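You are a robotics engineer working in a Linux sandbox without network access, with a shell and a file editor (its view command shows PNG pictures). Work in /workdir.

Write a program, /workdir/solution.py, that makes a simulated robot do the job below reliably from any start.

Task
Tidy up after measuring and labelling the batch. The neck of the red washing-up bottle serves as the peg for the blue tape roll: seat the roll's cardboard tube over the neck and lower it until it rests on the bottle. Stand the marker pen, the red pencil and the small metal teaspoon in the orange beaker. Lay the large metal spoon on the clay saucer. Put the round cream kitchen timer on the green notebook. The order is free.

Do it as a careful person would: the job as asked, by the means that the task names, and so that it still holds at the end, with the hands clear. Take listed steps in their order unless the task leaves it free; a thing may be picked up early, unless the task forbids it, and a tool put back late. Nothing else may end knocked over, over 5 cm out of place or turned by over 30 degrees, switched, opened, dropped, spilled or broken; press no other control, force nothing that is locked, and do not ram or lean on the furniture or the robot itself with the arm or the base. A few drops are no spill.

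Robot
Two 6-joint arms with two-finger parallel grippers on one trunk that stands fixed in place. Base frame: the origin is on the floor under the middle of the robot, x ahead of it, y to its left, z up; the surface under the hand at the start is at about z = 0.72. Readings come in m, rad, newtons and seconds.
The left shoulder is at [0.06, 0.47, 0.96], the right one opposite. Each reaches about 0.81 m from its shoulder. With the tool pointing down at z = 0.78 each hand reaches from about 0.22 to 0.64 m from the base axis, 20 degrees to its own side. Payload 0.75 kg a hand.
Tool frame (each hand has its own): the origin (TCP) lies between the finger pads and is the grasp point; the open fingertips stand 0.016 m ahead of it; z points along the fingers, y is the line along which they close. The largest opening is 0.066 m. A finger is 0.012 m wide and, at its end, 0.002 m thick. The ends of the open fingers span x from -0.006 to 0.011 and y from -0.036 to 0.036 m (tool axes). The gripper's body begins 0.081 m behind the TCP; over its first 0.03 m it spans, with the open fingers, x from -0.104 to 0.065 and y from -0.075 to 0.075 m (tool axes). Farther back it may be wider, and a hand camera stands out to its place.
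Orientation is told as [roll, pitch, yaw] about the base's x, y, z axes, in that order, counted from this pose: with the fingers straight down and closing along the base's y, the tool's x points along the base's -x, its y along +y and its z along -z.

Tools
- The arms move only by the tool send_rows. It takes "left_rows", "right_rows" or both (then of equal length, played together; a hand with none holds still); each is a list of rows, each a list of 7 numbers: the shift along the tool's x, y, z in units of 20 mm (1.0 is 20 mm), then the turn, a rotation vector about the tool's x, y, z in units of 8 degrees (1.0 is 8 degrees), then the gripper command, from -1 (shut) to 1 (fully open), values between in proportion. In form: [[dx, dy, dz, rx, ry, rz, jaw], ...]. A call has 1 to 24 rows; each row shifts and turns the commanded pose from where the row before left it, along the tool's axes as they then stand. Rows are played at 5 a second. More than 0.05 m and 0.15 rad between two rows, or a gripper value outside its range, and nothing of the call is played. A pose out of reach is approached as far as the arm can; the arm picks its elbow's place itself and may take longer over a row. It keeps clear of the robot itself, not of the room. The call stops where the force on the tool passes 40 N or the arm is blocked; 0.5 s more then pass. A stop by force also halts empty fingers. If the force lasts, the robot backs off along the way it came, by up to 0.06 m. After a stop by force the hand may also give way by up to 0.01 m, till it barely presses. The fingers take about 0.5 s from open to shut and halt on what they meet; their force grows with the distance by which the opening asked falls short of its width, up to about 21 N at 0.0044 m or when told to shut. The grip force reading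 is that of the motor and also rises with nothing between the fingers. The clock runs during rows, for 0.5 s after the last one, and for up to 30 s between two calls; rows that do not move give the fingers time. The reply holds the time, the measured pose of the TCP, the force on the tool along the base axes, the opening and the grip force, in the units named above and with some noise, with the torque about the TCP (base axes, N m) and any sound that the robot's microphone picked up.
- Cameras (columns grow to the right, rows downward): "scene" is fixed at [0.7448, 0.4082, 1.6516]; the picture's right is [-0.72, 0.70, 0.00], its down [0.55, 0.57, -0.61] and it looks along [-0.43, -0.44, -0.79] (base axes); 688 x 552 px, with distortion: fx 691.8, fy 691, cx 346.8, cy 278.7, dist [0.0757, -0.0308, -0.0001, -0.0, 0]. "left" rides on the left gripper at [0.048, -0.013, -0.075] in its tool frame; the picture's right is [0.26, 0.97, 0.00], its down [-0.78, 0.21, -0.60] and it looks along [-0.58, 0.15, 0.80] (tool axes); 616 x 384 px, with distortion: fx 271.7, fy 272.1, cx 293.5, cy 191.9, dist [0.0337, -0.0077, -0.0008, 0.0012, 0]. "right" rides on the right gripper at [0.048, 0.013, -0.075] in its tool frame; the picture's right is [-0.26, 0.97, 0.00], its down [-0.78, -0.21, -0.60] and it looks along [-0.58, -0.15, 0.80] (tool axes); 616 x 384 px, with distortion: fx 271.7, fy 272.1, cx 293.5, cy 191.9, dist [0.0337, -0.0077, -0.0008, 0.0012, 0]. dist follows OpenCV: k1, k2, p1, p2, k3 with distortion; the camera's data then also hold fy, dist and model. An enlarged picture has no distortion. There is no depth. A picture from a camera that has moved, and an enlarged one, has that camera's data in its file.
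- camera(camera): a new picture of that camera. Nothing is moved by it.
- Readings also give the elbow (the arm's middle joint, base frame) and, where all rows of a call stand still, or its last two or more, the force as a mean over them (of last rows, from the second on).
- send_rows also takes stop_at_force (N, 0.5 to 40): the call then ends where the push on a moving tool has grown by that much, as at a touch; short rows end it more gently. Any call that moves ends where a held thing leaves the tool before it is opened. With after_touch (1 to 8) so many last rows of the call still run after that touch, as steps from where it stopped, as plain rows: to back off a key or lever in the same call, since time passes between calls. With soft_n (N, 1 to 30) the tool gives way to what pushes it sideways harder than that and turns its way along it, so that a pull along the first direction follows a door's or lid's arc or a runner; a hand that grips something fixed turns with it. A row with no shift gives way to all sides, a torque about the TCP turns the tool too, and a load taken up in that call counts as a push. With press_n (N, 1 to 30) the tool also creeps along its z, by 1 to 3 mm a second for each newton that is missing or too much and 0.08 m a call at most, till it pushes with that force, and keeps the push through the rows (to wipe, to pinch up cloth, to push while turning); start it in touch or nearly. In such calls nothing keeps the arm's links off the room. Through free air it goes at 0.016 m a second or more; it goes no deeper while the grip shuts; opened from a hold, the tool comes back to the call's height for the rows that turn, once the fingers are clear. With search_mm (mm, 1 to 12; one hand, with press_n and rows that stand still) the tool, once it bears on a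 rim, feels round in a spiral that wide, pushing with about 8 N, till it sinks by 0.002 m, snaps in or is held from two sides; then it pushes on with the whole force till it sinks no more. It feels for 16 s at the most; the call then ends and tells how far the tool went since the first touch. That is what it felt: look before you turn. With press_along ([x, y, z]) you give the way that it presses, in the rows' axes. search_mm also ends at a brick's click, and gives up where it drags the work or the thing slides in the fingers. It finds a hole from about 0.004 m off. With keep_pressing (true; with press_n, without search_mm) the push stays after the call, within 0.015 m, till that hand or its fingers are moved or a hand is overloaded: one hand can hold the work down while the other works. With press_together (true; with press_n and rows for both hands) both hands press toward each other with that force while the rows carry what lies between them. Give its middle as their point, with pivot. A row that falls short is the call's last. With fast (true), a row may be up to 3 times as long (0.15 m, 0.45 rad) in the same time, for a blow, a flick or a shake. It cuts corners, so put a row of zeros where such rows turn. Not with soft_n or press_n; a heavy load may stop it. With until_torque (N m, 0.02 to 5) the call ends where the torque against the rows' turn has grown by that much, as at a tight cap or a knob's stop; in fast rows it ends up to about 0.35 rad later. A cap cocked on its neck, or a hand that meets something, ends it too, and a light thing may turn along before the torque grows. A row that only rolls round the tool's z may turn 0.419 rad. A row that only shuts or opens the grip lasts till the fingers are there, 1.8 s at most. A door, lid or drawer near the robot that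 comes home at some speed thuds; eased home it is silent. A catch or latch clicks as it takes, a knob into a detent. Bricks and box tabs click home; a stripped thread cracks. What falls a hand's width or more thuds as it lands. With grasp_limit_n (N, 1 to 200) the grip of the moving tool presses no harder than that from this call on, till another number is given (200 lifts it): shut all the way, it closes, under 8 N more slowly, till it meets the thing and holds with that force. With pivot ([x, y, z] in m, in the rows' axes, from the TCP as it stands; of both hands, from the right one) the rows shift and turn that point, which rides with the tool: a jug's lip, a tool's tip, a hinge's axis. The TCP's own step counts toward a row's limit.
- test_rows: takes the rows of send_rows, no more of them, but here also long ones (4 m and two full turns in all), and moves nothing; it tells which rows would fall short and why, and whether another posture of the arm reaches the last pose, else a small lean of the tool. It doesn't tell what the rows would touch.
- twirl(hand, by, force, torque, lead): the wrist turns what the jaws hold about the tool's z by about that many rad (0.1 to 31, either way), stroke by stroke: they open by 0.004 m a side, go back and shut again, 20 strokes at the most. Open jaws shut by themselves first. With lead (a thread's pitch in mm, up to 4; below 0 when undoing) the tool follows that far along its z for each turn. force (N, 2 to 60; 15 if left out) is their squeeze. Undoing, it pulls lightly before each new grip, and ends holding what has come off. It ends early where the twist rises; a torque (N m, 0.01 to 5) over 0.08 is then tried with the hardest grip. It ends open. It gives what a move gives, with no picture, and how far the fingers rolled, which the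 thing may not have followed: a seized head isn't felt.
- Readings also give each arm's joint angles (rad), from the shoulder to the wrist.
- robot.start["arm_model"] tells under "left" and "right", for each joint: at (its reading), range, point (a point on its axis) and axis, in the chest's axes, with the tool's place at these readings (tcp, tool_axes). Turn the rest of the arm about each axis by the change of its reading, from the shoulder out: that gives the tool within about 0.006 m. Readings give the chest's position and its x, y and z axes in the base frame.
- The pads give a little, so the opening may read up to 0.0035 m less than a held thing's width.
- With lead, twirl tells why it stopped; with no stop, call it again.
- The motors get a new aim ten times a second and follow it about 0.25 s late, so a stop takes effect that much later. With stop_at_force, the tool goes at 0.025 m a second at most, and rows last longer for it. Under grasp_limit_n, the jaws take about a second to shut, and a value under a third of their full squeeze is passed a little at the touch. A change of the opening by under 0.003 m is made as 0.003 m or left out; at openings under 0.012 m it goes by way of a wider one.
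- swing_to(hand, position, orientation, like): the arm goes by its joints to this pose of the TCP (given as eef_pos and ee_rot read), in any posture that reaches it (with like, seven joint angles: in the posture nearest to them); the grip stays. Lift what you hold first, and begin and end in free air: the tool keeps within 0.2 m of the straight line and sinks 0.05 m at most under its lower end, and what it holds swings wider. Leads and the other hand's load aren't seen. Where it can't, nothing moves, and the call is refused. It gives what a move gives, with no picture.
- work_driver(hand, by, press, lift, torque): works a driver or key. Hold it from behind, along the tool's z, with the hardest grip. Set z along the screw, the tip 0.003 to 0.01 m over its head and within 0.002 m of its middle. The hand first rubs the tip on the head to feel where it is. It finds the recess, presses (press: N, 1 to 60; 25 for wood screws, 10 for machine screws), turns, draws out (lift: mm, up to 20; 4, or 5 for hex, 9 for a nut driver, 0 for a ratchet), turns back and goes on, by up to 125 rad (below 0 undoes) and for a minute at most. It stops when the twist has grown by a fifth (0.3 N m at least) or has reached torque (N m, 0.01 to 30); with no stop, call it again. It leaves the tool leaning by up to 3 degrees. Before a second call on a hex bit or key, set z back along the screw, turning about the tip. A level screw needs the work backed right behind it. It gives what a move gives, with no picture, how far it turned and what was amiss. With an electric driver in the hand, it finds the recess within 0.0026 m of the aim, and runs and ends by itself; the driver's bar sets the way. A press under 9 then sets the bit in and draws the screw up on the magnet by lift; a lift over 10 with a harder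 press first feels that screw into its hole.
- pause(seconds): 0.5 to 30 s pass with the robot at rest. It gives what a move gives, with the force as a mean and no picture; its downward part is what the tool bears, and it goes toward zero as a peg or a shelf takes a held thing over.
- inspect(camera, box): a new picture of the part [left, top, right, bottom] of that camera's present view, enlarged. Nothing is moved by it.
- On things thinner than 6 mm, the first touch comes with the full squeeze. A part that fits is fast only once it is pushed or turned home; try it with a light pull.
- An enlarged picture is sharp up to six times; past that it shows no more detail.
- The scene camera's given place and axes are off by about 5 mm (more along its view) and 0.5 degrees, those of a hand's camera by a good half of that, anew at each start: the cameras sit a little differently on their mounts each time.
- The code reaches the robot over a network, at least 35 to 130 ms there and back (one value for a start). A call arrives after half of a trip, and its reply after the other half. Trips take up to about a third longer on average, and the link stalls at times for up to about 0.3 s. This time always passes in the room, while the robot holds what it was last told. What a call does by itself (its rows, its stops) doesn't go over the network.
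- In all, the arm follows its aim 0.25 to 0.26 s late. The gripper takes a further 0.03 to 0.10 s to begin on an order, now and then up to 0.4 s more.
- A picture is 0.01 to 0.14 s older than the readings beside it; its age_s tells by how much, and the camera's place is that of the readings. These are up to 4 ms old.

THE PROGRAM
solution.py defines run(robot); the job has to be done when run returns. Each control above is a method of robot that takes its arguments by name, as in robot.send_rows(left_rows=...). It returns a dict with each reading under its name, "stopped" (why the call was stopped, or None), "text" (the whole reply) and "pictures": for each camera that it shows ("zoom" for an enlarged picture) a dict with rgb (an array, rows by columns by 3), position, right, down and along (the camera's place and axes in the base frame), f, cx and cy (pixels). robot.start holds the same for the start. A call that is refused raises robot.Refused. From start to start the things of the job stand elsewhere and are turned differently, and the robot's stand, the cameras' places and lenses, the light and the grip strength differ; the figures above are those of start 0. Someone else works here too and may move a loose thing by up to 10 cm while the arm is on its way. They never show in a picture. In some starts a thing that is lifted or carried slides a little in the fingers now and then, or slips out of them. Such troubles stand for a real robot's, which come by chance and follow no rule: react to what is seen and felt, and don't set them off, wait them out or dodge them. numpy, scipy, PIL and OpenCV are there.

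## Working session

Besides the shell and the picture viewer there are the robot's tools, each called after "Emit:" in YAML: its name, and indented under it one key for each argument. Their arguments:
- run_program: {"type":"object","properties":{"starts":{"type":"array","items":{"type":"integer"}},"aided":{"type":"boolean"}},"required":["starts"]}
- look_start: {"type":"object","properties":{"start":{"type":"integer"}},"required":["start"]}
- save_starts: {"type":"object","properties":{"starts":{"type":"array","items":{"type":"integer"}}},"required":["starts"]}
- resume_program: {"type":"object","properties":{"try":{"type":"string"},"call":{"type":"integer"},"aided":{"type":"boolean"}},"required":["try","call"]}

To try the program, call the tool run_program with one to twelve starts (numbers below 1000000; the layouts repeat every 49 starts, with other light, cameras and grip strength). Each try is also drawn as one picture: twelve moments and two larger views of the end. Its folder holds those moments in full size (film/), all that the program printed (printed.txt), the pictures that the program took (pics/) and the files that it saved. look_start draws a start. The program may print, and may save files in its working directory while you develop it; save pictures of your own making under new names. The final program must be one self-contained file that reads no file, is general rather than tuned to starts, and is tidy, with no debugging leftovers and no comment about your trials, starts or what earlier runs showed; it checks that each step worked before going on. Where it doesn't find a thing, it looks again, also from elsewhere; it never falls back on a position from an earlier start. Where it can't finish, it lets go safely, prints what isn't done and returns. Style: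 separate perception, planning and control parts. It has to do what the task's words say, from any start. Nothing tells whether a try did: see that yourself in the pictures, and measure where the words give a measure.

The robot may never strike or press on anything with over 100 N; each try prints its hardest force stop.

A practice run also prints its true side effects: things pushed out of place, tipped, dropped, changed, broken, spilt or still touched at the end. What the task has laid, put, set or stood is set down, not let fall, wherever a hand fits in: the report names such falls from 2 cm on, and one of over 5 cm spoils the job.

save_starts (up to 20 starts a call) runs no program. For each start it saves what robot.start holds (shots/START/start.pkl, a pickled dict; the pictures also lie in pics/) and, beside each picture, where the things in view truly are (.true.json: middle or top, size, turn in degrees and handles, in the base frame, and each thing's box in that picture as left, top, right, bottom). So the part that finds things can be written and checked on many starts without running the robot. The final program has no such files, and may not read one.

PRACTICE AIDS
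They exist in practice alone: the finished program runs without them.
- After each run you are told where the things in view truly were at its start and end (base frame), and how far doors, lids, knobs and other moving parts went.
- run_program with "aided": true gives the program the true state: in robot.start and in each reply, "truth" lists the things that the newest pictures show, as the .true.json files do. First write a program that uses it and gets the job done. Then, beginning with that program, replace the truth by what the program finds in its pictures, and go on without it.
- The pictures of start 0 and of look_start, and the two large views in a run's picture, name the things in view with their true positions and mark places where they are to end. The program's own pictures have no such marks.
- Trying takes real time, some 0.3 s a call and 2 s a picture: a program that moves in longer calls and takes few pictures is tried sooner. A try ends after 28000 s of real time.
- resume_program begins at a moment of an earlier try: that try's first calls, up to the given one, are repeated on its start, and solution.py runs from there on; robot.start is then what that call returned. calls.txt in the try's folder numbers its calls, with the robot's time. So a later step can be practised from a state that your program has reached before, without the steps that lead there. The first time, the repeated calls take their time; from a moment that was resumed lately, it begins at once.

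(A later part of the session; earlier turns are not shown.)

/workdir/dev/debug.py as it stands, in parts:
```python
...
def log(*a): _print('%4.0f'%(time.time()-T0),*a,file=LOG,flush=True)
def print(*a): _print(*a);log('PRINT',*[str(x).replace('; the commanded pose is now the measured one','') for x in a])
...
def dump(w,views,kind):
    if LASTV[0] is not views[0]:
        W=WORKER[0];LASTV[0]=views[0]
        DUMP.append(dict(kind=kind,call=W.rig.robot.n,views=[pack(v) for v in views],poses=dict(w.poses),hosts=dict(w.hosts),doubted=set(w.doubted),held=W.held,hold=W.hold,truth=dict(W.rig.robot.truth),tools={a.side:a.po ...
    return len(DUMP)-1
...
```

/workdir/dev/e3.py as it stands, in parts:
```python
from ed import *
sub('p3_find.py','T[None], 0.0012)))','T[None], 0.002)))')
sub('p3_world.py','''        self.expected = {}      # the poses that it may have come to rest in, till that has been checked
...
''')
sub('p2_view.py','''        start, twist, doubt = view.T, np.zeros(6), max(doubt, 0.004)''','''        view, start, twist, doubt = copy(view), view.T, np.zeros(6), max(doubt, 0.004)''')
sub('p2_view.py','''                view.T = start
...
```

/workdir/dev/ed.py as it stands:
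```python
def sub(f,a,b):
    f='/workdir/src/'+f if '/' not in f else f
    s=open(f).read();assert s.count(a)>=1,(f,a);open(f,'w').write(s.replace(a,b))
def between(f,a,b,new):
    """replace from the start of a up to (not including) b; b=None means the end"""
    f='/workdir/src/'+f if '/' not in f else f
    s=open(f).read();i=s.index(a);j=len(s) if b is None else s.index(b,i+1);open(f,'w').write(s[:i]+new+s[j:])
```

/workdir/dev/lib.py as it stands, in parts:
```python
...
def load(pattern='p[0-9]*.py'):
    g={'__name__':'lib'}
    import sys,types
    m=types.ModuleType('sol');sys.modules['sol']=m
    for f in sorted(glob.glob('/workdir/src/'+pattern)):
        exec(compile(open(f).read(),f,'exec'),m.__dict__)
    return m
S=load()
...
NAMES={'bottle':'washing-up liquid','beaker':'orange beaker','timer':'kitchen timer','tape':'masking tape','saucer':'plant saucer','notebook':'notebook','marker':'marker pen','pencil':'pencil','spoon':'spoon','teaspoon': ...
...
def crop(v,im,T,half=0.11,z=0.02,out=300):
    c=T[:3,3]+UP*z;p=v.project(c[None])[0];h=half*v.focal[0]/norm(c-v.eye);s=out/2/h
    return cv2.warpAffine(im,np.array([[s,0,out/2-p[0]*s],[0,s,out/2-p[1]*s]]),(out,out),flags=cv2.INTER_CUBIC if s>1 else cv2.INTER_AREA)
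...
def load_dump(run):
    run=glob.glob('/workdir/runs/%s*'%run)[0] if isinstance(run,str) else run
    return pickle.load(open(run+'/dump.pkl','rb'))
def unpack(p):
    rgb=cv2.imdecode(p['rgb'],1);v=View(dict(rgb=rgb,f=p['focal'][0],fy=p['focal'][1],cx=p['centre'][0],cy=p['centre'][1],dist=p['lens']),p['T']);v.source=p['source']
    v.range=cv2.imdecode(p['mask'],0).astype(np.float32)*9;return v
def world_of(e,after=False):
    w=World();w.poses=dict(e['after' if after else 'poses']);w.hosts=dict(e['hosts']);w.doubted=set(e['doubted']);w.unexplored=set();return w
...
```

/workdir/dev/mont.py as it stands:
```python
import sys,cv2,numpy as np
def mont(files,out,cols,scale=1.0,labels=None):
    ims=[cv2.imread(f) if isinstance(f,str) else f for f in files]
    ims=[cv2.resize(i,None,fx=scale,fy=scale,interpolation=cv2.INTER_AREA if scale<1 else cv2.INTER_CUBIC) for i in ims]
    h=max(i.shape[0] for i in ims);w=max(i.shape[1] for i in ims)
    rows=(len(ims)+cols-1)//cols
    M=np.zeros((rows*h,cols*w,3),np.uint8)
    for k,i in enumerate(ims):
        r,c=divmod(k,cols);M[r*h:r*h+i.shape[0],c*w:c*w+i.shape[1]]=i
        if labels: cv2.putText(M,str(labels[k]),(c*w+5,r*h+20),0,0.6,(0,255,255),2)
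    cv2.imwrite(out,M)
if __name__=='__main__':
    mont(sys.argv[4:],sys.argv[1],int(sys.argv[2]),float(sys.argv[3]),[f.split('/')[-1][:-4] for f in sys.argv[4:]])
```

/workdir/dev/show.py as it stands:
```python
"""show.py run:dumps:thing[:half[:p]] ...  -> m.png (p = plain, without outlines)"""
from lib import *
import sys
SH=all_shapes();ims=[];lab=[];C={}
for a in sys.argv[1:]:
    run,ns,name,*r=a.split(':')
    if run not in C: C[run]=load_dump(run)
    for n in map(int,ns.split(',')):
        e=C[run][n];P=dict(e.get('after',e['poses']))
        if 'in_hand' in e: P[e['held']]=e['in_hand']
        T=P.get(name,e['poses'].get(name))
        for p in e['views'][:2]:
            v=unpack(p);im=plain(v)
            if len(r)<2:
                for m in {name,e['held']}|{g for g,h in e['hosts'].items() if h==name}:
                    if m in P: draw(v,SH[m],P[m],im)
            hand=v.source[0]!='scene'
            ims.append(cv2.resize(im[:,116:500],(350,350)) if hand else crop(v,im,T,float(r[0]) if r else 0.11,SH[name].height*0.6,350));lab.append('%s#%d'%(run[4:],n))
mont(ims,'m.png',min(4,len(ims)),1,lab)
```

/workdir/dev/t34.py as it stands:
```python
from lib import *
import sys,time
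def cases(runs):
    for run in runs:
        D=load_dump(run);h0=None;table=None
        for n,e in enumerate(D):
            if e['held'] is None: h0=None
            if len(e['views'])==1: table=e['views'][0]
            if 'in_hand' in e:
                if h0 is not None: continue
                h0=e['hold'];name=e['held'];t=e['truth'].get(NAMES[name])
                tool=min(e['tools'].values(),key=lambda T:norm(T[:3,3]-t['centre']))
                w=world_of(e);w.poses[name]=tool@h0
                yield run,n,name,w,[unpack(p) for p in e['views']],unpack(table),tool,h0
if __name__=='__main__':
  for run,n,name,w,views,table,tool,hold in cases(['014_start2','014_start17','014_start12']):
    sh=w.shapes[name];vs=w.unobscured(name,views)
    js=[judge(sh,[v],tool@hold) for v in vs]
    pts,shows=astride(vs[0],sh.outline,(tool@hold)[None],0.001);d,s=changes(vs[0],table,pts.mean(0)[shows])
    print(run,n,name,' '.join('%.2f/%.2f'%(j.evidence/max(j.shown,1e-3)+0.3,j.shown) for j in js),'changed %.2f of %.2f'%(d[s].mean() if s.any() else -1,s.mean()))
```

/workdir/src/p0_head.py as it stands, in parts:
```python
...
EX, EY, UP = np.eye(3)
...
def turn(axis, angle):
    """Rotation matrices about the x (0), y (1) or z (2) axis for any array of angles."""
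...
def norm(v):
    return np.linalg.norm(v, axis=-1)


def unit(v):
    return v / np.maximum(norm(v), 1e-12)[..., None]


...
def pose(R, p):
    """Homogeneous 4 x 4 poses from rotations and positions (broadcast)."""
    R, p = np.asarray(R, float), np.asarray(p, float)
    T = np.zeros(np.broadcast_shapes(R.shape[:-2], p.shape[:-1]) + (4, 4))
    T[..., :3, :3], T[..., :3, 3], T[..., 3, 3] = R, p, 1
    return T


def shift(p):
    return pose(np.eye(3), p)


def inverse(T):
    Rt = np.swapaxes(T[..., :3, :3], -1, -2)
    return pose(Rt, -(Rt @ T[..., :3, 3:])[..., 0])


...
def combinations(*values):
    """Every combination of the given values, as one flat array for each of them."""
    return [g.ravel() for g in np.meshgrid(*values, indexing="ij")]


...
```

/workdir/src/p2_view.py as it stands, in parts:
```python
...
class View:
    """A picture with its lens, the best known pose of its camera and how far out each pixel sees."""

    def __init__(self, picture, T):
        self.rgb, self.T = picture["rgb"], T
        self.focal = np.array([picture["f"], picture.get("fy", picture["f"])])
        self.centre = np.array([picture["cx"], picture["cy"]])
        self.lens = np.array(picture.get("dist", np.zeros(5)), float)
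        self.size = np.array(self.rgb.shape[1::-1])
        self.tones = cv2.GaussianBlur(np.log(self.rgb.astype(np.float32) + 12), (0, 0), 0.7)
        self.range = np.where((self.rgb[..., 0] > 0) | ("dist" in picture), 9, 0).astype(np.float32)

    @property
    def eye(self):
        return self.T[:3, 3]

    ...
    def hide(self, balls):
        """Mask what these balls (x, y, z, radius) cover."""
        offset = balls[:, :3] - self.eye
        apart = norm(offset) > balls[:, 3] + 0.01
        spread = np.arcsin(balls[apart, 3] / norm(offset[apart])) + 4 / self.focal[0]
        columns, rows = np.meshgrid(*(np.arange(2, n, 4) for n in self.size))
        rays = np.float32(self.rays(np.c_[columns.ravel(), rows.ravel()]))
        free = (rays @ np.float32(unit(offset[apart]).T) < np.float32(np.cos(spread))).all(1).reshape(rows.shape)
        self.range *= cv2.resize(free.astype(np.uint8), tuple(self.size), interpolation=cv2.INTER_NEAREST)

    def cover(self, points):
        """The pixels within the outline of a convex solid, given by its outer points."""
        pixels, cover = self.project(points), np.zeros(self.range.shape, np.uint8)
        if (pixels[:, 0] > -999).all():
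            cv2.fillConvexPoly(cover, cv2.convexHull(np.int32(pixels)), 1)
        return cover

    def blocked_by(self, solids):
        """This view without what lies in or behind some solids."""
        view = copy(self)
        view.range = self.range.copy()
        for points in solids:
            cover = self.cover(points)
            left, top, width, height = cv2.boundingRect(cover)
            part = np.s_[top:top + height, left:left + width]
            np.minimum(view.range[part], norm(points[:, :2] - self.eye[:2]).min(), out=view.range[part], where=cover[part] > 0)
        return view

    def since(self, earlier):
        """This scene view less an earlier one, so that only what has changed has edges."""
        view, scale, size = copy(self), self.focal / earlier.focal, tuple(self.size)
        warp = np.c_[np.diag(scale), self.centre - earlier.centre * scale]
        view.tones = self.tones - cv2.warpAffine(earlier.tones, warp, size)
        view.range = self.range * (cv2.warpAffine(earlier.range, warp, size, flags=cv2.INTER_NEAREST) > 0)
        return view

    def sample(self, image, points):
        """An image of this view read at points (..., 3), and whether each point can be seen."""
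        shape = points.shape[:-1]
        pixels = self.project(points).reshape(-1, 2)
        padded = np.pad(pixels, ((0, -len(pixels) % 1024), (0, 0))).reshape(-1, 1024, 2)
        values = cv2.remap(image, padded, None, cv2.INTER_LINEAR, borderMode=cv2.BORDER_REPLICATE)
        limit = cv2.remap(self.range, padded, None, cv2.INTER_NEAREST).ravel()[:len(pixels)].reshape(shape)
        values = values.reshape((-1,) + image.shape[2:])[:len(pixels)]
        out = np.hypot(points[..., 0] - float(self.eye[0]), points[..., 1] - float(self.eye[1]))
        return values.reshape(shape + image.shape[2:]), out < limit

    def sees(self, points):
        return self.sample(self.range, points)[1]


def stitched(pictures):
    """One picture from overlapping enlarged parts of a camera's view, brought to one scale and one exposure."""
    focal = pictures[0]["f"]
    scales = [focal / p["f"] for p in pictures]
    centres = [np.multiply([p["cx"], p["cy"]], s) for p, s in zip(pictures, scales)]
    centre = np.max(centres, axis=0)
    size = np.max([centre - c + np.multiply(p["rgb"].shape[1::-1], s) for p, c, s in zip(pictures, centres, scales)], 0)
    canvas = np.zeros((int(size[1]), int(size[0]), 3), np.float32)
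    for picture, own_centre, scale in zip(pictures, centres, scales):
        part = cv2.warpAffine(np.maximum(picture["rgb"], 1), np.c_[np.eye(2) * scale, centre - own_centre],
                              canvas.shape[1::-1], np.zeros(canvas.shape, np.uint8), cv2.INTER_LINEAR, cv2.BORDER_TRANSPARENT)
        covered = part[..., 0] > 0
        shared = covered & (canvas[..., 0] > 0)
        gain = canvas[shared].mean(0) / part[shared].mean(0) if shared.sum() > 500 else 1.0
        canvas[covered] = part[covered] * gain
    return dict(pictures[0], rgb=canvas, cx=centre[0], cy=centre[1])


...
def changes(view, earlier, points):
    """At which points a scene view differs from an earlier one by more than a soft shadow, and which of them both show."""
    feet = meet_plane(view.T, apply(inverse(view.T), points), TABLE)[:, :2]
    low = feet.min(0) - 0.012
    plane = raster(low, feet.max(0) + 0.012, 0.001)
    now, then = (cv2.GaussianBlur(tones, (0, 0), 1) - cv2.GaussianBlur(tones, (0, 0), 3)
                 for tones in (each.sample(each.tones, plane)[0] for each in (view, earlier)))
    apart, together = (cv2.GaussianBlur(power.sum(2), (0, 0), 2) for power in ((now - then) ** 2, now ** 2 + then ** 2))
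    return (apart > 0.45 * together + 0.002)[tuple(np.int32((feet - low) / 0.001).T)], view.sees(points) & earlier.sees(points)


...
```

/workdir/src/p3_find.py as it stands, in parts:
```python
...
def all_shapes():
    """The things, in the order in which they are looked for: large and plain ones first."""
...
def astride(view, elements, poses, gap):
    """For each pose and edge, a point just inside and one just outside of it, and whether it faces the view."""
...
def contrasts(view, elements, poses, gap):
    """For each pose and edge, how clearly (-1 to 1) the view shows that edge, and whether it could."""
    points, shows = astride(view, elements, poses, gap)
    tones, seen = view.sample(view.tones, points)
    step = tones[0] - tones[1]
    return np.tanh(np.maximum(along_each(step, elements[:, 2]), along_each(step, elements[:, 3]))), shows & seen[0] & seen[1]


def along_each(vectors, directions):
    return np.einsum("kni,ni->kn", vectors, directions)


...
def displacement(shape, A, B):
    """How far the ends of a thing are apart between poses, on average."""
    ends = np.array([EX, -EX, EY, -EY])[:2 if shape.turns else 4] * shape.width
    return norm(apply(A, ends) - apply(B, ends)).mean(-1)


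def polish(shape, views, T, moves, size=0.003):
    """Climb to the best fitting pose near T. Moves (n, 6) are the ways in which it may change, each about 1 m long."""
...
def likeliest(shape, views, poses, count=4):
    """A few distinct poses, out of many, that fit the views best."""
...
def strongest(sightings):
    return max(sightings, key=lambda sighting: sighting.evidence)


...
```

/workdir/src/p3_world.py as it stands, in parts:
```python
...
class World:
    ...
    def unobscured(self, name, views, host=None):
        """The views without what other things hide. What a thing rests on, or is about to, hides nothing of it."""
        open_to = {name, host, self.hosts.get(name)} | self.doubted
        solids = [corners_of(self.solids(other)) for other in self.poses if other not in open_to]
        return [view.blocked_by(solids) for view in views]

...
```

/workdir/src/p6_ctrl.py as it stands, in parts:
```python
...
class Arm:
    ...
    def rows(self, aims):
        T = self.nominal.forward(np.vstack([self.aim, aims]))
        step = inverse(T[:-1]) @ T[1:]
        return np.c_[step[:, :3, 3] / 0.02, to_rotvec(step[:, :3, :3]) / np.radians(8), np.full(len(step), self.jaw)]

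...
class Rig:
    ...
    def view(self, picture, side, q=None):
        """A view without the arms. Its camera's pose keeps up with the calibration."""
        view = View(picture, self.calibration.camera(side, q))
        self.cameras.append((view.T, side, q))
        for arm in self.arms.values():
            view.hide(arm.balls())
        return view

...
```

View /workdir/dev/m.png

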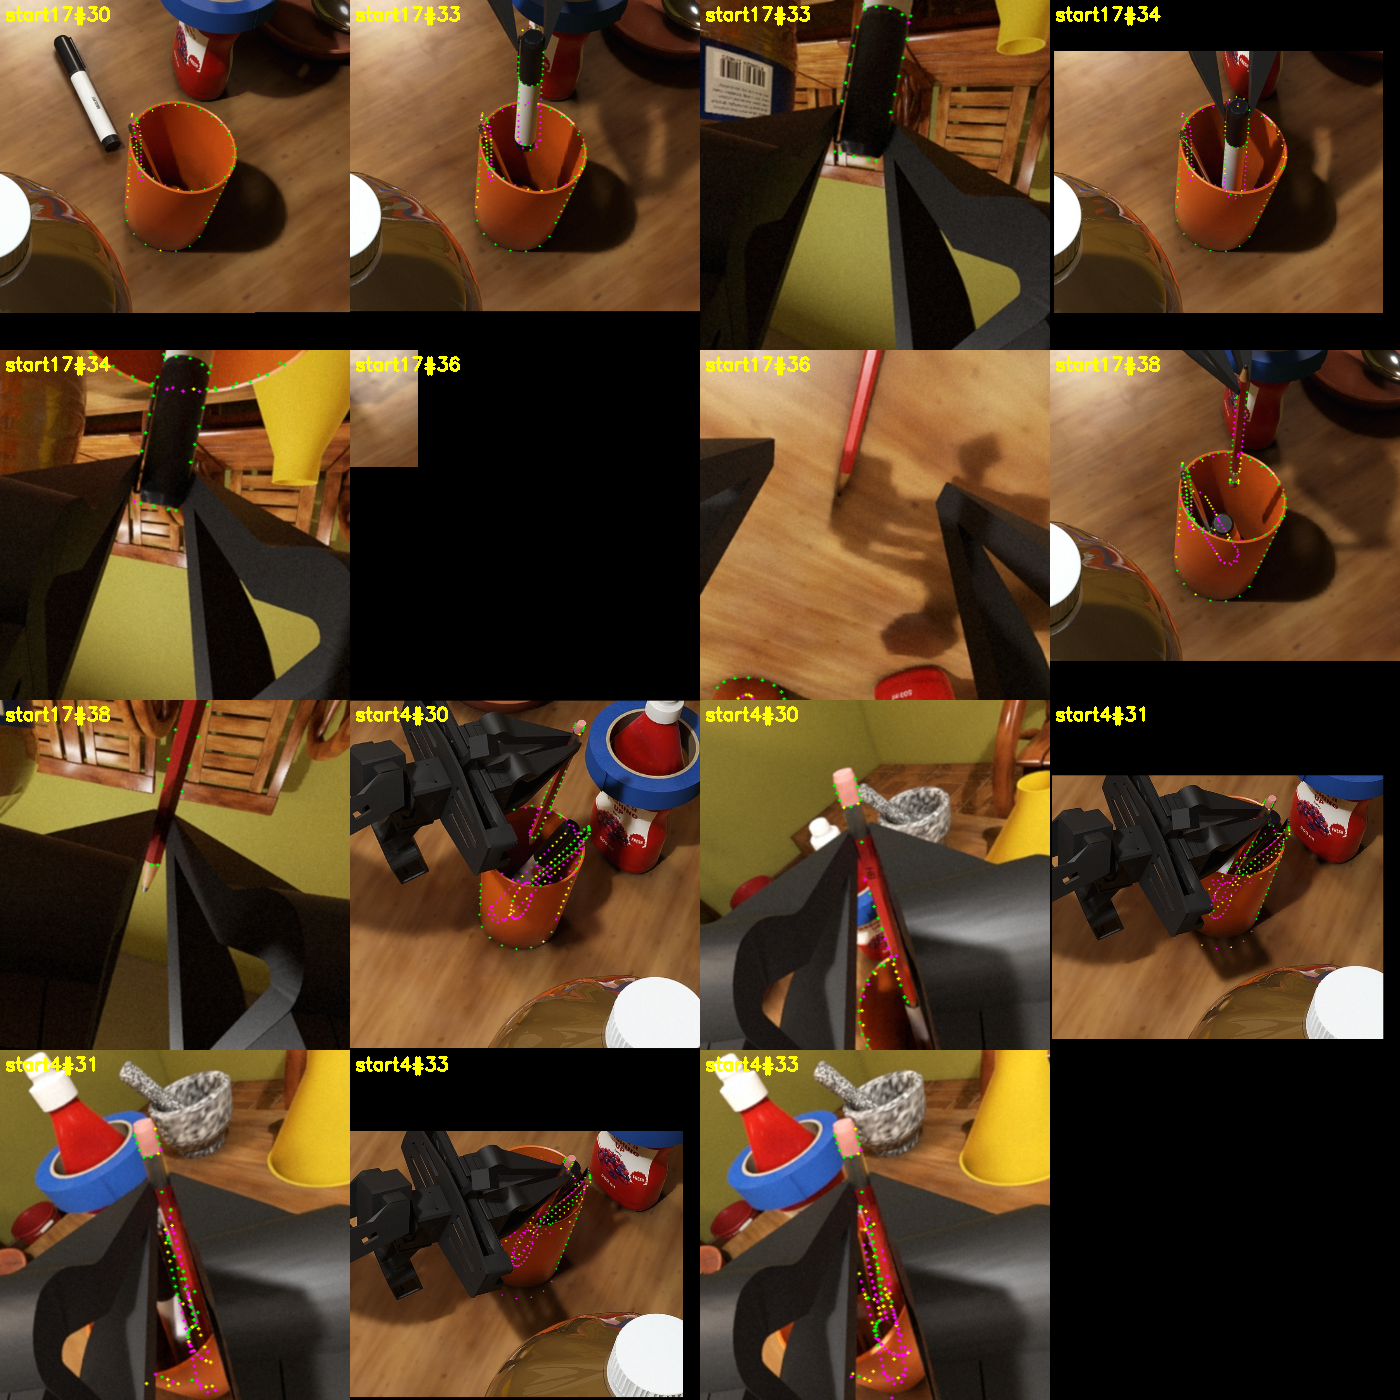

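```bash
cd /workdir/dev && grep -n -E "in hand" ../runs/018_start{12,4,17}/log.txt | cut -c9-150; python show.py 018_start17:28:beaker:0.16 018_start17:28:beaker:0.16:p 018_start6:24:beaker:0.16:p  018_start6:19:saucer:0.16:p && echo ok
```

```text
018_start12/log.txt:5: 256   #4 in hand 0.22 resid -1,-3,1 tilt+0
018_start12/log.txt:12: 322   #9 in hand 0.93 resid 2,0,1 tilt-0 -> shift -2,1,1 swing -0 resid -0,0,1 tilt-0
018_start12/log.txt:19: 745   #14 in hand 0.86 resid -0,-9,-2 tilt+3 -> shift 20,5,-11 swing 37 resid -19,5,-2 tilt+3
018_start12/log.txt:21: 753   #15 in hand 0.35 resid -20,3,4 tilt+8
018_start12/log.txt:30: 819   #20 in hand 0.68 resid -0,-1,2 tilt+0
018_start12/log.txt:36: 882   #25 in hand 0.86 resid -0,-1,1 tilt+0
018_start12/log.txt:41: 952   #30 in hand 0.85 resid -1,-1,1 tilt-0
018_start4/log.txt:5: 217   #4 in hand 0.24 resid -1,-0,-0 tilt+0
018_start4/log.txt:11: 274   #9 in hand 0.79 resid -3,-1,1 tilt-1 -> shift 1,-1,-1 swing -1 resid -1,-1,2 tilt-1
018_start4/log.txt:20: 693   #15 in hand 0.74 resid 2,1,4 tilt+4 -> shift 2,1,1 swing -1 resid 1,-1,4 tilt+5
018_start4/log.txt:27: 775   #20 in hand 0.73 resid -0,0,1 tilt+0
018_start4/log.txt:33: 838   #25 in hand 0.78 resid 1,-2,2 tilt+0
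018_start4/log.txt:39: 904   #30 in hand 0.60 resid -0,-1,2 tilt-0
018_start4/log.txt:41: 920   #32 in hand 0.66 resid 3,-12,3 tilt-1
018_start17/log.txt:5: 219   #4 in hand 0.52 resid 1,1,-4 tilt-0
018_start17/log.txt:15: 302   #9 in hand 0.95 resid 2,-1,1 tilt+0 -> shift 1,0,1 swing -0 resid -0,-0,1 tilt-0
018_start17/log.txt:27: 808   #18 in hand 0.85 resid 1,2,-3 tilt+6 -> shift -0,2,5 swing 1 resid 2,0,2 tilt+4
018_start17/log.txt:37: 905   #23 in hand 0.90 resid 4,-0,0 tilt+3 -> shift -3,1,-1 swing -0 resid 1,-2,-0 tilt+4
018_start17/log.txt:44:1050   #28 in hand 0.18 resid 12,10,5 tilt+16
018_start17/log.txt:49:1135   #33 in hand 0.69 resid -0,-1,-1 tilt+0
018_start17/log.txt:55:1236   #38 in hand 0.48 resid 1,-0,-1 tilt+2
ok
```

View /workdir/dev/m.png

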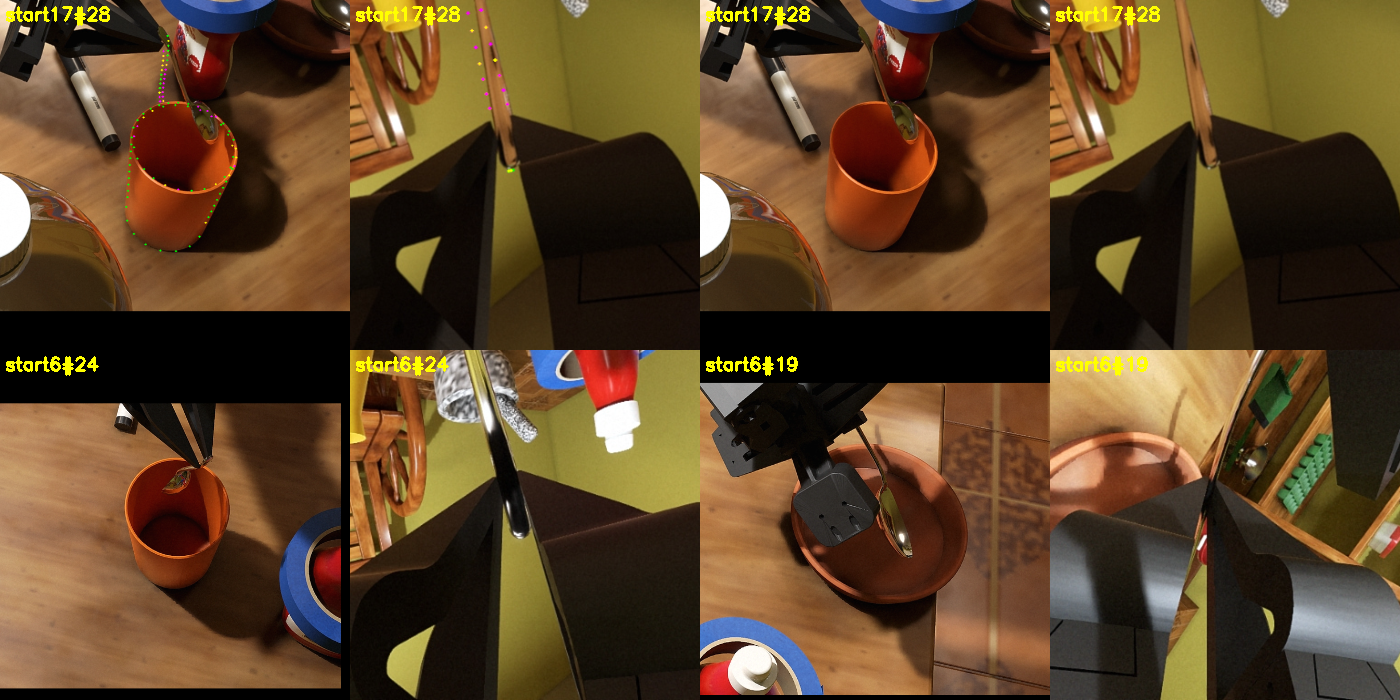

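```bash
cd /workdir/dev && cat t35.py; ls ../runs/*/dump.pkl; cat par.sh
```

```text
from t34 import *
def both(shape, views, tool, hold):
    pads = shift([0.0025, 0, 0.012])
    swing, across, along = combinations(np.arange(-0.9, 0.9, 0.03), np.arange(-0.009, 0.01, 0.003), np.arange(-0.03, 0.031, 0.003))
    lengthwise = unit(hold[:3, 0] * [1, 0, 1]) if shape.turns else EX
    slides = np.outer(along, lengthwise) + np.outer(across, np.cross(EY, lengthwise))
    poses = tool @ pads @ pose(turn(1, swing), np.zeros(3)) @ shift(slides) @ inverse(pads) @ hold
    axes, centre = hold[:3, :3], (inverse(hold) @ pads)[:3, 3]
    moves = np.vstack([np.c_[np.zeros((3, 3)), axes * [[1], [0.5], [1]]], np.r_[axes[1], np.cross(centre, axes[1])] / (2 * shape.width)])
    kept = polish(shape, views, tool @ hold, moves,0.0015)
    other = strongest(polish(shape, views, T, moves) for T in likeliest(shape, views, poses, 3))
    return kept,other
ims=[];lab=[]
for run,n,name,w,views,table,tool,hold in cases(['014_start2','014_start17','014_start12']):
    sh=w.shapes[name];w.hosts[name]={'timer':'notebook','tape':'bottle','spoon':'saucer'}.get(name,'beaker');vs=w.unobscured(name,[views[0].since(table),views[1]])
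    v=vs[0];im=np.clip(128+100*(v.tones-np.median(v.tones,(0,1)))[...,::-1],0,255).astype(np.uint8);im[v.range==0]//=3
    ims.append(crop(v,draw(v,sh,tool@hold,np.ascontiguousarray(im)),tool@hold,0.11,0,260));lab.append(str(n))
    out=[]
    for sw in (0,0.35):
        pads = shift([0.0025, 0, 0.012]);h=pads@pose(turn(1,sw),np.zeros(3))@inverse(pads)@hold
        k,o=both(sh,vs,tool,h)
        out.append('kept %.2f e%.2f d%2.0f other %.2f e%.2f d%2.0f'%(k.fit,k.evidence,1000*displacement(sh,k.T,tool@hold),o.fit,o.evidence,1000*displacement(sh,o.T,tool@hold)))
    print(run[4:],n,name[:5],' | '.join(out))
mont(ims,'m.png',6,1,lab)
../runs/011_start1/dump.pkl
../runs/013_start2/dump.pkl
../runs/013_start3/dump.pkl
../runs/013_start5/dump.pkl
../runs/014_start12/dump.pkl
../runs/014_start17/dump.pkl
../runs/014_start2/dump.pkl
../runs/018_start12/dump.pkl
../runs/018_start17/dump.pkl
../runs/018_start4/dump.pkl
../runs/018_start6/dump.pkl
#!/bin/bash
# par.sh script : runs it on starts 0-9 and 10-19 side by side
export OMP_NUM_THREADS=1 OPENBLAS_NUM_THREADS=1
python $1 r1.pkl 0 1 2 3 4 5 6 7 8 9 > o1.txt 2>&1 &
python $1 r2.pkl 10 11 12 13 14 15 16 17 18 19 > o2.txt 2>&1
wait; cat o1.txt o2.txt
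```

```bash
cd /workdir/dev && sed -n 1,20p t34.py; python - <<'E'
from lib import *
for run in ['013_start2','013_start3','013_start5','014_start2','014_start12','014_start17','018_start4','018_start6','018_start12','018_start17']:
    D=load_dump(run);print(run,[(n,e['held'][:4],len(e.get('truth',{}))>0) for n,e in enumerate(D) if e['kind']=='hand'])
E
```

```text
from lib import *
import sys,time
def cases(runs):
    for run in runs:
        D=load_dump(run);h0=None;table=None
        for n,e in enumerate(D):
            if e['held'] is None: h0=None
            if len(e['views'])==1: table=e['views'][0]
            if 'in_hand' in e:
                if h0 is not None: continue
                h0=e['hold'];name=e['held'];t=e['truth'].get(NAMES[name])
                tool=min(e['tools'].values(),key=lambda T:norm(T[:3,3]-t['centre']))
                w=world_of(e);w.poses[name]=tool@h0
                yield run,n,name,w,[unpack(p) for p in e['views']],unpack(table),tool,h0
if __name__=='__main__':
  for run,n,name,w,views,table,tool,hold in cases(['014_start2','014_start17','014_start12']):
    sh=w.shapes[name];vs=w.unobscured(name,views)
    js=[judge(sh,[v],tool@hold) for v in vs]
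    pts,shows=astride(vs[0],sh.outline,(tool@hold)[None],0.001);d,s=changes(vs[0],table,pts.mean(0)[shows])
    print(run,n,name,' '.join('%.2f/%.2f'%(j.evidence/max(j.shown,1e-3)+0.3,j.shown) for j in js),'changed %.2f of %.2f'%(d[s].mean() if s.any() else -1,s.mean()))
013_start2 []
013_start3 []
013_start5 []
014_start2 [(4, 'time', True), (9, 'tape', True), (10, 'tape', True), (15, 'spoo', True), (27, 'mark', True), (37, 'penc', True)]
014_start12 [(4, 'time', True), (5, 'time', True), (6, 'time', True), (7, 'time', True), (8, 'time', True), (9, 'time', True), (10, 'time', True), (15, 'tape', True), (28, 'spoo', True), (29, 'spoo', True), (30, 'spoo', True), (31, 'spoo', True), (32, 'spoo', True), (33, 'spoo', True), (34, 'spoo', True), (39, 'teas', True), (44, 'mark', True), (53, 'penc', True)]
014_start17 [(4, 'time', True), (13, 'tape', True), (18, 'spoo', True), (31, 'teas', True), (32, 'teas', True), (44, 'mark', True), (53, 'penc', True), (54, 'penc', True), (65, 'teas', True), (66, 'teas', True), (67, 'teas', True)]
018_start4 [(4, 'time', True), (9, 'tape', True), (15, 'spoo', True), (20, 'teas', True), (25, 'mark', True), (30, 'penc', True), (32, 'penc', True)]
018_start6 [(4, 'time', True), (13, 'tape', True), (14, 'tape', True), (19, 'spoo', True), (24, 'teas', True), (29, 'mark', True), (38, 'penc', True), (39, 'penc', True), (40, 'penc', True), (46, 'penc', True), (49, 'penc', True), (56, 'penc', True), (58, 'penc', True)]
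018_start12 [(4, 'time', True), (9, 'tape', True), (14, 'spoo', True), (15, 'spoo', True), (20, 'teas', True), (25, 'mark', True), (30, 'penc', True)]
018_start17 [(4, 'time', True), (9, 'tape', True), (18, 'spoo', True), (23, 'teas', True), (28, 'teas', True), (33, 'mark', True), (38, 'penc', True)]
```

```bash
cd /workdir/dev && python - <<'E'
from ed import *
f='p2_view.py'
sub(f,'''    """A picture with its lens, the best known pose of its camera and how far out each pixel sees."""
''','''    """A picture with its lens, the best known pose of its camera and how far out (cm) each pixel sees."""

    TONES = np.int16(1000 * np.log(np.arange(256) + 12))
''')
sub(f,'''        self.tones = cv2.GaussianBlur(np.log(self.rgb.astype(np.float32) + 12), (0, 0), 0.7)
        self.range = np.where((self.rgb[..., 0] > 0) | ("dist" in picture), 9, 0).astype(np.float32)
''','''        self.tones = cv2.GaussianBlur(self.TONES[self.rgb], (0, 0), 0.7)
        self.range = ((self.rgb[..., 0] > 0) | ("dist" in picture)) * np.uint8(255)
''')
sub(f,'''        free = (rays @ np.float32(unit(offset[apart]).T) < np.float32(np.cos(spread))).all(1).reshape(rows.shape)
        self.range *= cv2.resize(free.astype(np.uint8), tuple(self.size), interpolation=cv2.INTER_NEAREST)
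''','''        free = np.ones(len(rays), np.uint8)
        for direction, limit in zip(np.float32(unit(offset[apart])), np.float32(np.cos(spread))):
            free &= rays @ direction < limit
        self.range *= cv2.resize(free.reshape(rows.shape), tuple(self.size), interpolation=cv2.INTER_NEAREST)
''')
sub(f,'''            np.minimum(view.range[part], norm(points[:, :2] - self.eye[:2]).min(), out=view.range[part], where=cover[part] > 0)
''','''            nearest = np.uint8(100 * norm(points[:, :2] - self.eye[:2]).min())
            np.minimum(view.range[part], nearest, out=view.range[part], where=cover[part] > 0)
''')
sub(f,'''        return values.reshape(shape + image.shape[2:]), out < limit
''','''        return values.reshape(shape + image.shape[2:]), 100 * out < limit

    def tones_at(self, points):
        """The logarithms of red, green and blue at points, and whether each point can be seen."""
        tones, seen = self.sample(self.tones, points)
        return tones * np.float32(0.001), seen
''')
sub(f,'''    return dict(pictures[0], rgb=canvas, cx=centre[0], cy=centre[1])''','''    canvas *= 255 / max(np.percentile(canvas[::8, ::8], 99.9), 255)
    return dict(pictures[0], rgb=np.uint8(np.ceil(np.minimum(canvas, 255, out=canvas), out=canvas)), cx=centre[0], cy=centre[1])''')
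sub(f,'each.sample(each.tones, plane)[0]','each.tones_at(plane)[0]')
sub('p3_find.py','view.sample(view.tones, points)','view.tones_at(points)')
sub('/workdir/dev/lib.py',"v.range=cv2.imdecode(p['mask'],0).astype(np.float32)*9","v.range=cv2.imdecode(p['mask'],0)*np.uint8(255)")
E
cat > t38.py <<'E'
from lib import *
import sys,time
HOST={'timer':'notebook','tape':'bottle','spoon':'saucer'}
def cases(runs):
    for run in runs:
        D=load_dump(run);h0=None;table=None
        for n,e in enumerate(D):
            if e['held'] is None: h0=None
            if len(e['views'])==1: table=e['views'][0]
            if 'in_hand' in e:
                if h0 is not None: continue
                h0=e['hold'];name=e['held'];t=e['truth'].get(NAMES[name])
                tool=min(e['tools'].values(),key=lambda T:norm(T[:3,3]-t['centre']))
                w=world_of(e);w.poses[name]=tool@h0
                yield run,n,name,w,[unpack(p) for p in e['views']],unpack(table),tool,h0,t
RUNS=['014_start2','014_start12','014_start17','018_start4','018_start6','018_start12','018_start17']
if __name__=='__main__':
    out=[]
    for run,n,name,w,views,table,tool,hold,t in cases(RUNS):
        vs=w.unobscured(name,[views[0].since(table),views[1]],HOST.get(name,'beaker'))
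        out.append((run[1:3]+'_'+run[9:]+'#%d'%n,name,vs,tool,hold,t))
    pickle.dump(out,open('inhand.pkl','wb'));print(len(out))
    ims=[];lab=[];SH=all_shapes()
    for tag,name,vs,tool,hold,t in out:
        if name not in('spoon','teaspoon','pencil'): continue
        v=vs[0];im=np.clip(128+0.1*(v.tones-np.median(v.tones,(0,1)))[...,::-1],0,255).astype(np.uint8);im[v.range==0]//=3
        ims.append(crop(v,np.ascontiguousarray(im),tool@hold,0.11,0,230));lab.append(tag)
    mont(ims,'m.png',7,1,lab)
E
python t38.py
```

```text
45
```

View /workdir/dev/m.png

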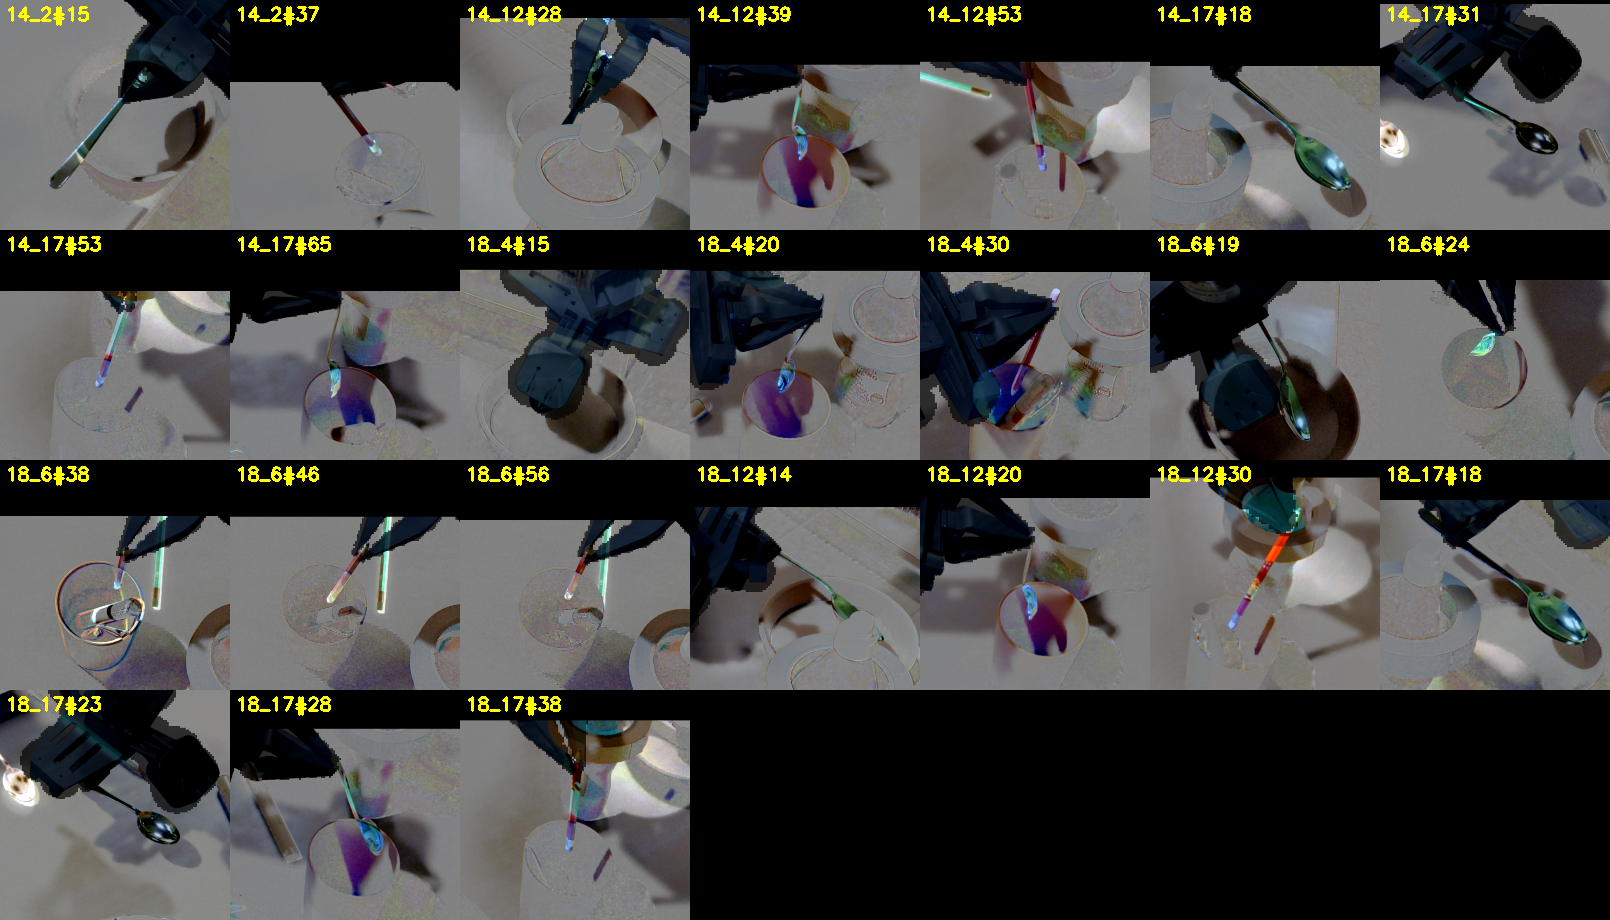

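```bash
cd /workdir/dev && cat > t39.py <<'E'
from lib import *
import sys
C=pickle.load(open('inhand.pkl','rb'));SH=all_shapes()
K,OFF,HAND=float(sys.argv[1]),float(sys.argv[2]),int(sys.argv[3])
def contrasts(view, elements, poses, gap):
    points, shows = astride(view, elements, poses, gap)
    tones, seen = view.tones_at(points)
    step = tones[0] - tones[1]
    if not view.lens.any() or HAND==1:
        if not view.lens.any() and K<0:
            m=norm(tones-view.mid);c=np.tanh(-K*(m[0]-m[1]))
        else: c=np.tanh(abs(K)*(norm(step)-OFF))
    else: c=np.tanh(np.maximum(along_each(step, elements[:, 2]), along_each(step, elements[:, 3])))
    return c, shows & seen[0] & seen[1]
if K: S.contrasts=contrasts
def both(shape, views, tool, hold):
    pads = shift([0.0025, 0, 0.012])
    swing, across, along = combinations(np.arange(-0.6, 0.61, 0.03), np.arange(-0.006, 0.007, 0.003), np.arange(-0.018, 0.019, 0.003))
    lengthwise = unit(hold[:3, 0] * [1, 0, 1]) if shape.turns else EX
    slides = np.outer(along, lengthwise) + np.outer(across, np.cross(EY, lengthwise))
    poses = tool @ pads @ pose(turn(1, swing), np.zeros(3)) @ shift(slides) @ inverse(pads) @ hold
    axes, centre = hold[:3, :3], (inverse(hold) @ pads)[:3, 3]
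    moves = np.vstack([np.c_[np.zeros((3, 3)), axes * [[1], [0.5], [1]]], np.r_[axes[1], np.cross(centre, axes[1])] / (2 * shape.width)])
    kept = polish(shape, views, tool @ hold, moves,0.0015)
    other = strongest(polish(shape, views, T, moves) for T in likeliest(shape, views, poses, 3))
    return kept,other
for tag,name,vs,tool,hold,t in C:
    if name in('timer','tape'): continue
    sh=SH[name];vs[0].mid=np.float32(np.median(vs[0].tones[vs[0].range>0],0)*0.001)
    if HAND==2: vs=vs[:1]
    out=[]
    for sw in (0,0.3):
        pads = shift([0.0025, 0, 0.012]);h=pads@pose(turn(1,sw),np.zeros(3))@inverse(pads)@hold
        k,o=both(sh,vs,tool,h)
        out.append('k %.2f e%5.2f d%2.0f o %.2f e%.2f d%2.0f'%(k.fit,k.evidence,1000*displacement(sh,k.T,tool@hold),o.fit,o.evidence,1000*displacement(sh,o.T,tool@hold)))
    print('%-8s'%tag,name[:4],' | '.join(out))
E
export OMP_NUM_THREADS=1 OPENBLAS_NUM_THREADS=1; (python t39.py 0 0 0 > o1.txt 2>&1 &  python t39.py 2.5 0.1 0 > o2.txt 2>&1; wait); paste o1.txt <(cut -c14- o2.txt)
```

```text
14_2#15  spoo k 0.85 e 0.50 d 2 o 0.85 e0.50 d 3 | k 0.83 e 0.47 d29 o 0.76 e0.66 d68	 k 0.90 e 0.53 d 3 o 0.88 e0.62 d33 | k 0.85 e 0.49 d26 o 0.70 e0.62 d66
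14_2#27  mark k 0.34 e 0.03 d 2 o 0.34 e0.03 d 6 | k 0.17 e-0.10 d18 o 0.34 e0.03 d 5	 k 0.70 e 0.33 d 1 o 0.72 e0.34 d 3 | k 0.16 e-0.12 d19 o 0.72 e0.34 d 3
14_2#37  penc k 0.69 e 0.32 d 2 o 0.70 e0.32 d 2 | k 0.22 e-0.05 d26 o 0.70 e0.32 d 2	 k 0.90 e 0.49 d 2 o 0.88 e0.49 d 2 | k 0.17 e-0.09 d24 o 0.87 e0.49 d 3
14_12#28 spoo k 0.81 e 0.25 d 3 o 0.83 e0.27 d34 | k 0.82 e 0.25 d28 o 0.82 e0.45 d74	 k 0.81 e 0.25 d 3 o 0.84 e0.28 d33 | k 0.81 e 0.25 d28 o 0.85 e0.41 d65
14_12#39 teas k 0.81 e 0.45 d 3 o 0.66 e0.44 d 3 | k 0.47 e 0.20 d23 o 0.81 e0.45 d 3	 k 0.86 e 0.68 d 3 o 0.86 e0.69 d 3 | k 0.58 e 0.34 d21 o 0.86 e0.69 d 3
14_12#44 mark k 0.78 e 0.35 d 1 o 0.78 e0.35 d 1 | k 0.36 e 0.04 d24 o 0.79 e0.36 d 1	 k 0.94 e 0.47 d 1 o 0.94 e0.47 d 1 | k 0.45 e 0.11 d19 o 0.94 e0.47 d 1
14_12#53 penc k 0.56 e 0.23 d 2 o 0.56 e0.23 d 2 | k 0.25 e-0.04 d28 o 0.56 e0.23 d 2	 k 0.88 e 0.51 d 1 o 0.87 e0.50 d 1 | k 0.30 e-0.00 d27 o 0.89 e0.52 d 2
14_17#18 spoo k 0.85 e 0.77 d 5 o 0.83 e0.85 d 8 | k 0.51 e 0.32 d27 o 0.83 e0.85 d 8	 k 0.87 e 0.91 d 8 o 0.87 e0.91 d 7 | k 0.52 e 0.33 d28 o 0.87 e0.91 d 8
14_17#31 teas k 0.93 e 0.77 d 5 o 0.93 e0.77 d 5 | k 0.67 e 0.40 d19 o 0.93 e0.77 d 5	 k 0.96 e 0.81 d 6 o 0.96 e0.81 d 6 | k 0.62 e 0.33 d22 o 0.97 e0.81 d 6
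14_17#44 mark k 0.78 e 0.39 d 1 o 0.79 e0.39 d 1 | k 0.36 e 0.04 d21 o 0.79 e0.38 d 1	 k 0.89 e 0.48 d 1 o 0.87 e0.46 d 2 | k 0.43 e 0.10 d21 o 0.84 e0.44 d 3
14_17#53 penc k 0.43 e 0.11 d 3 o 0.49 e0.16 d 8 | k 0.24 e-0.06 d25 o 0.49 e0.16 d 9	 k 0.85 e 0.50 d 1 o 0.85 e0.50 d 1 | k 0.32 e 0.02 d27 o 0.85 e0.50 d 1
14_17#65 teas k 0.63 e 0.27 d 1 o 0.61 e0.28 d16 | k 0.42 e 0.16 d22 o 0.63 e0.29 d14	 k 0.82 e 0.63 d 5 o 0.80 e0.63 d 6 | k 0.49 e 0.28 d24 o 0.82 e0.64 d 5
18_4#15  spoo k 0.76 e 0.18 d 3 o 0.69 e0.22 d61 | k 0.43 e 0.07 d30 o 0.77 e0.20 d32	 k 0.76 e 0.18 d 3 o 0.69 e0.22 d61 | k 0.36 e 0.04 d29 o 0.77 e0.20 d32
18_4#20  teas k 0.72 e 0.61 d 2 o 0.71 e0.62 d 2 | k 0.44 e 0.19 d22 o 0.71 e0.62 d 2	 k 0.80 e 0.72 d 2 o 0.79 e0.72 d 3 | k 0.43 e 0.17 d21 o 0.79 e0.72 d 3
18_4#25  mark k 0.78 e 0.34 d 2 o 0.78 e0.35 d 2 | k 0.39 e 0.06 d19 o 0.77 e0.35 d 3	 k 0.82 e 0.38 d 2 o 0.82 e0.38 d 2 | k 0.40 e 0.06 d20 o 0.82 e0.37 d 2
18_4#30  penc k 0.60 e 0.30 d 2 o 0.59 e0.30 d 2 | k 0.24 e-0.05 d25 o 0.61 e0.30 d 3	 k 0.80 e 0.52 d 2 o 0.80 e0.52 d 2 | k 0.47 e 0.13 d20 o 0.78 e0.49 d 2
18_6#19  spoo k 0.33 e 0.03 d 2 o 0.59 e0.30 d56 | k 0.40 e 0.08 d29 o 0.59 e0.30 d56	 k 0.42 e 0.11 d 4 o 0.65 e0.36 d55 | k 0.45 e 0.13 d29 o 0.65 e0.36 d48
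18_6#24  teas k 0.77 e 0.33 d 2 o 0.70 e0.36 d18 | k 0.51 e 0.15 d24 o 0.73 e0.36 d18	 k 0.82 e 0.40 d 2 o 0.73 e0.41 d21 | k 0.56 e 0.25 d15 o 0.76 e0.42 d19
18_6#29  mark k 0.75 e 0.42 d 2 o 0.75 e0.43 d 2 | k 0.13 e-0.13 d21 o 0.75 e0.43 d 3	 k 0.84 e 0.51 d 1 o 0.84 e0.52 d 1 | k 0.31 e 0.01 d21 o 0.84 e0.51 d 2
18_6#38  penc k 0.37 e 0.05 d 1 o 0.51 e0.14 d23 | k 0.38 e 0.04 d28 o 0.48 e0.15 d22	 k 0.78 e 0.41 d 7 o 0.79 e0.45 d19 | k 0.56 e 0.13 d29 o 0.79 e0.45 d19
18_6#46  penc k 0.58 e 0.21 d 4 o 0.61 e0.31 d20 | k 0.54 e 0.11 d27 o 0.61 e0.31 d19	 k 0.85 e 0.53 d 6 o 0.83 e0.61 d22 | k 0.63 e 0.21 d26 o 0.85 e0.63 d14
18_6#56  penc k 0.70 e 0.33 d 1 o 0.68 e0.32 d 2 | k 0.32 e 0.01 d27 o 0.72 e0.33 d 1	 k 0.80 e 0.48 d 4 o 0.80 e0.48 d 4 | k 0.43 e 0.10 d28 o 0.71 e0.43 d18
18_12#14 spoo k 0.24 e-0.05 d 4 o 0.82 e0.45 d47 | k 0.25 e-0.04 d30 o 0.77 e0.39 d62	 k 0.22 e-0.07 d 4 o 0.83 e0.46 d56 | k 0.35 e 0.04 d29 o 0.78 e0.38 d51
18_12#20 teas k 0.71 e 0.34 d 0 o 0.57 e0.33 d43 | k 0.43 e 0.16 d21 o 0.67 e0.32 d 5	 k 0.83 e 0.64 d 2 o 0.80 e0.59 d 7 | k 0.52 e 0.28 d18 o 0.80 e0.62 d 3
18_12#25 mark k 0.80 e 0.37 d 1 o 0.82 e0.37 d 1 | k 0.35 e 0.03 d22 o 0.82 e0.37 d 2	 k 0.92 e 0.45 d 2 o 0.90 e0.45 d 1 | k 0.39 e 0.06 d21 o 0.90 e0.45 d 1
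18_12#30 penc k 0.81 e 0.37 d 2 o 0.81 e0.37 d 2 | k 0.26 e-0.02 d27 o 0.81 e0.37 d 2	 k 0.92 e 0.44 d 1 o 0.85 e0.43 d 4 | k 0.37 e 0.05 d26 o 0.81 e0.41 d 4
18_17#18 spoo k 0.83 e 0.88 d 5 o 0.83 e0.88 d 5 | k 0.42 e 0.18 d29 o 0.82 e0.85 d 5	 k 0.89 e 0.99 d 5 o 0.90 e0.98 d 5 | k 0.47 e 0.27 d32 o 0.90 e0.98 d 5
18_17#23 teas k 0.89 e 0.70 d 3 o 0.89 e0.69 d 4 | k 0.62 e 0.31 d21 o 0.89 e0.68 d 5	 k 0.96 e 0.77 d 3 o 0.96 e0.77 d 3 | k 0.69 e 0.38 d22 o 0.95 e0.75 d 3
18_17#28 teas k 0.30 e 0.00 d 5 o 0.66 e0.30 d23 | k 0.19 e-0.13 d22 o 0.62 e0.27 d29	 k 0.32 e 0.02 d 4 o 0.72 e0.35 d19 | k 0.33 e 0.05 d24 o 0.72 e0.35 d21
18_17#33 mark k 0.66 e 0.30 d 2 o 0.72 e0.35 d 9 | k 0.55 e 0.21 d21 o 0.71 e0.33 d10	 k 0.77 e 0.39 d 2 o 0.81 e0.42 d14 | k 0.68 e 0.30 d22 o 0.82 e0.44 d 9
18_17#38 penc k 0.61 e 0.26 d 4 o 0.61 e0.26 d 3 | k 0.33 e 0.02 d24 o 0.55 e0.22 d 4	 k 0.82 e 0.48 d 2 o 0.83 e0.48 d11 | k 0.45 e 0.15 d23 o 0.84 e0.48 d 6
```

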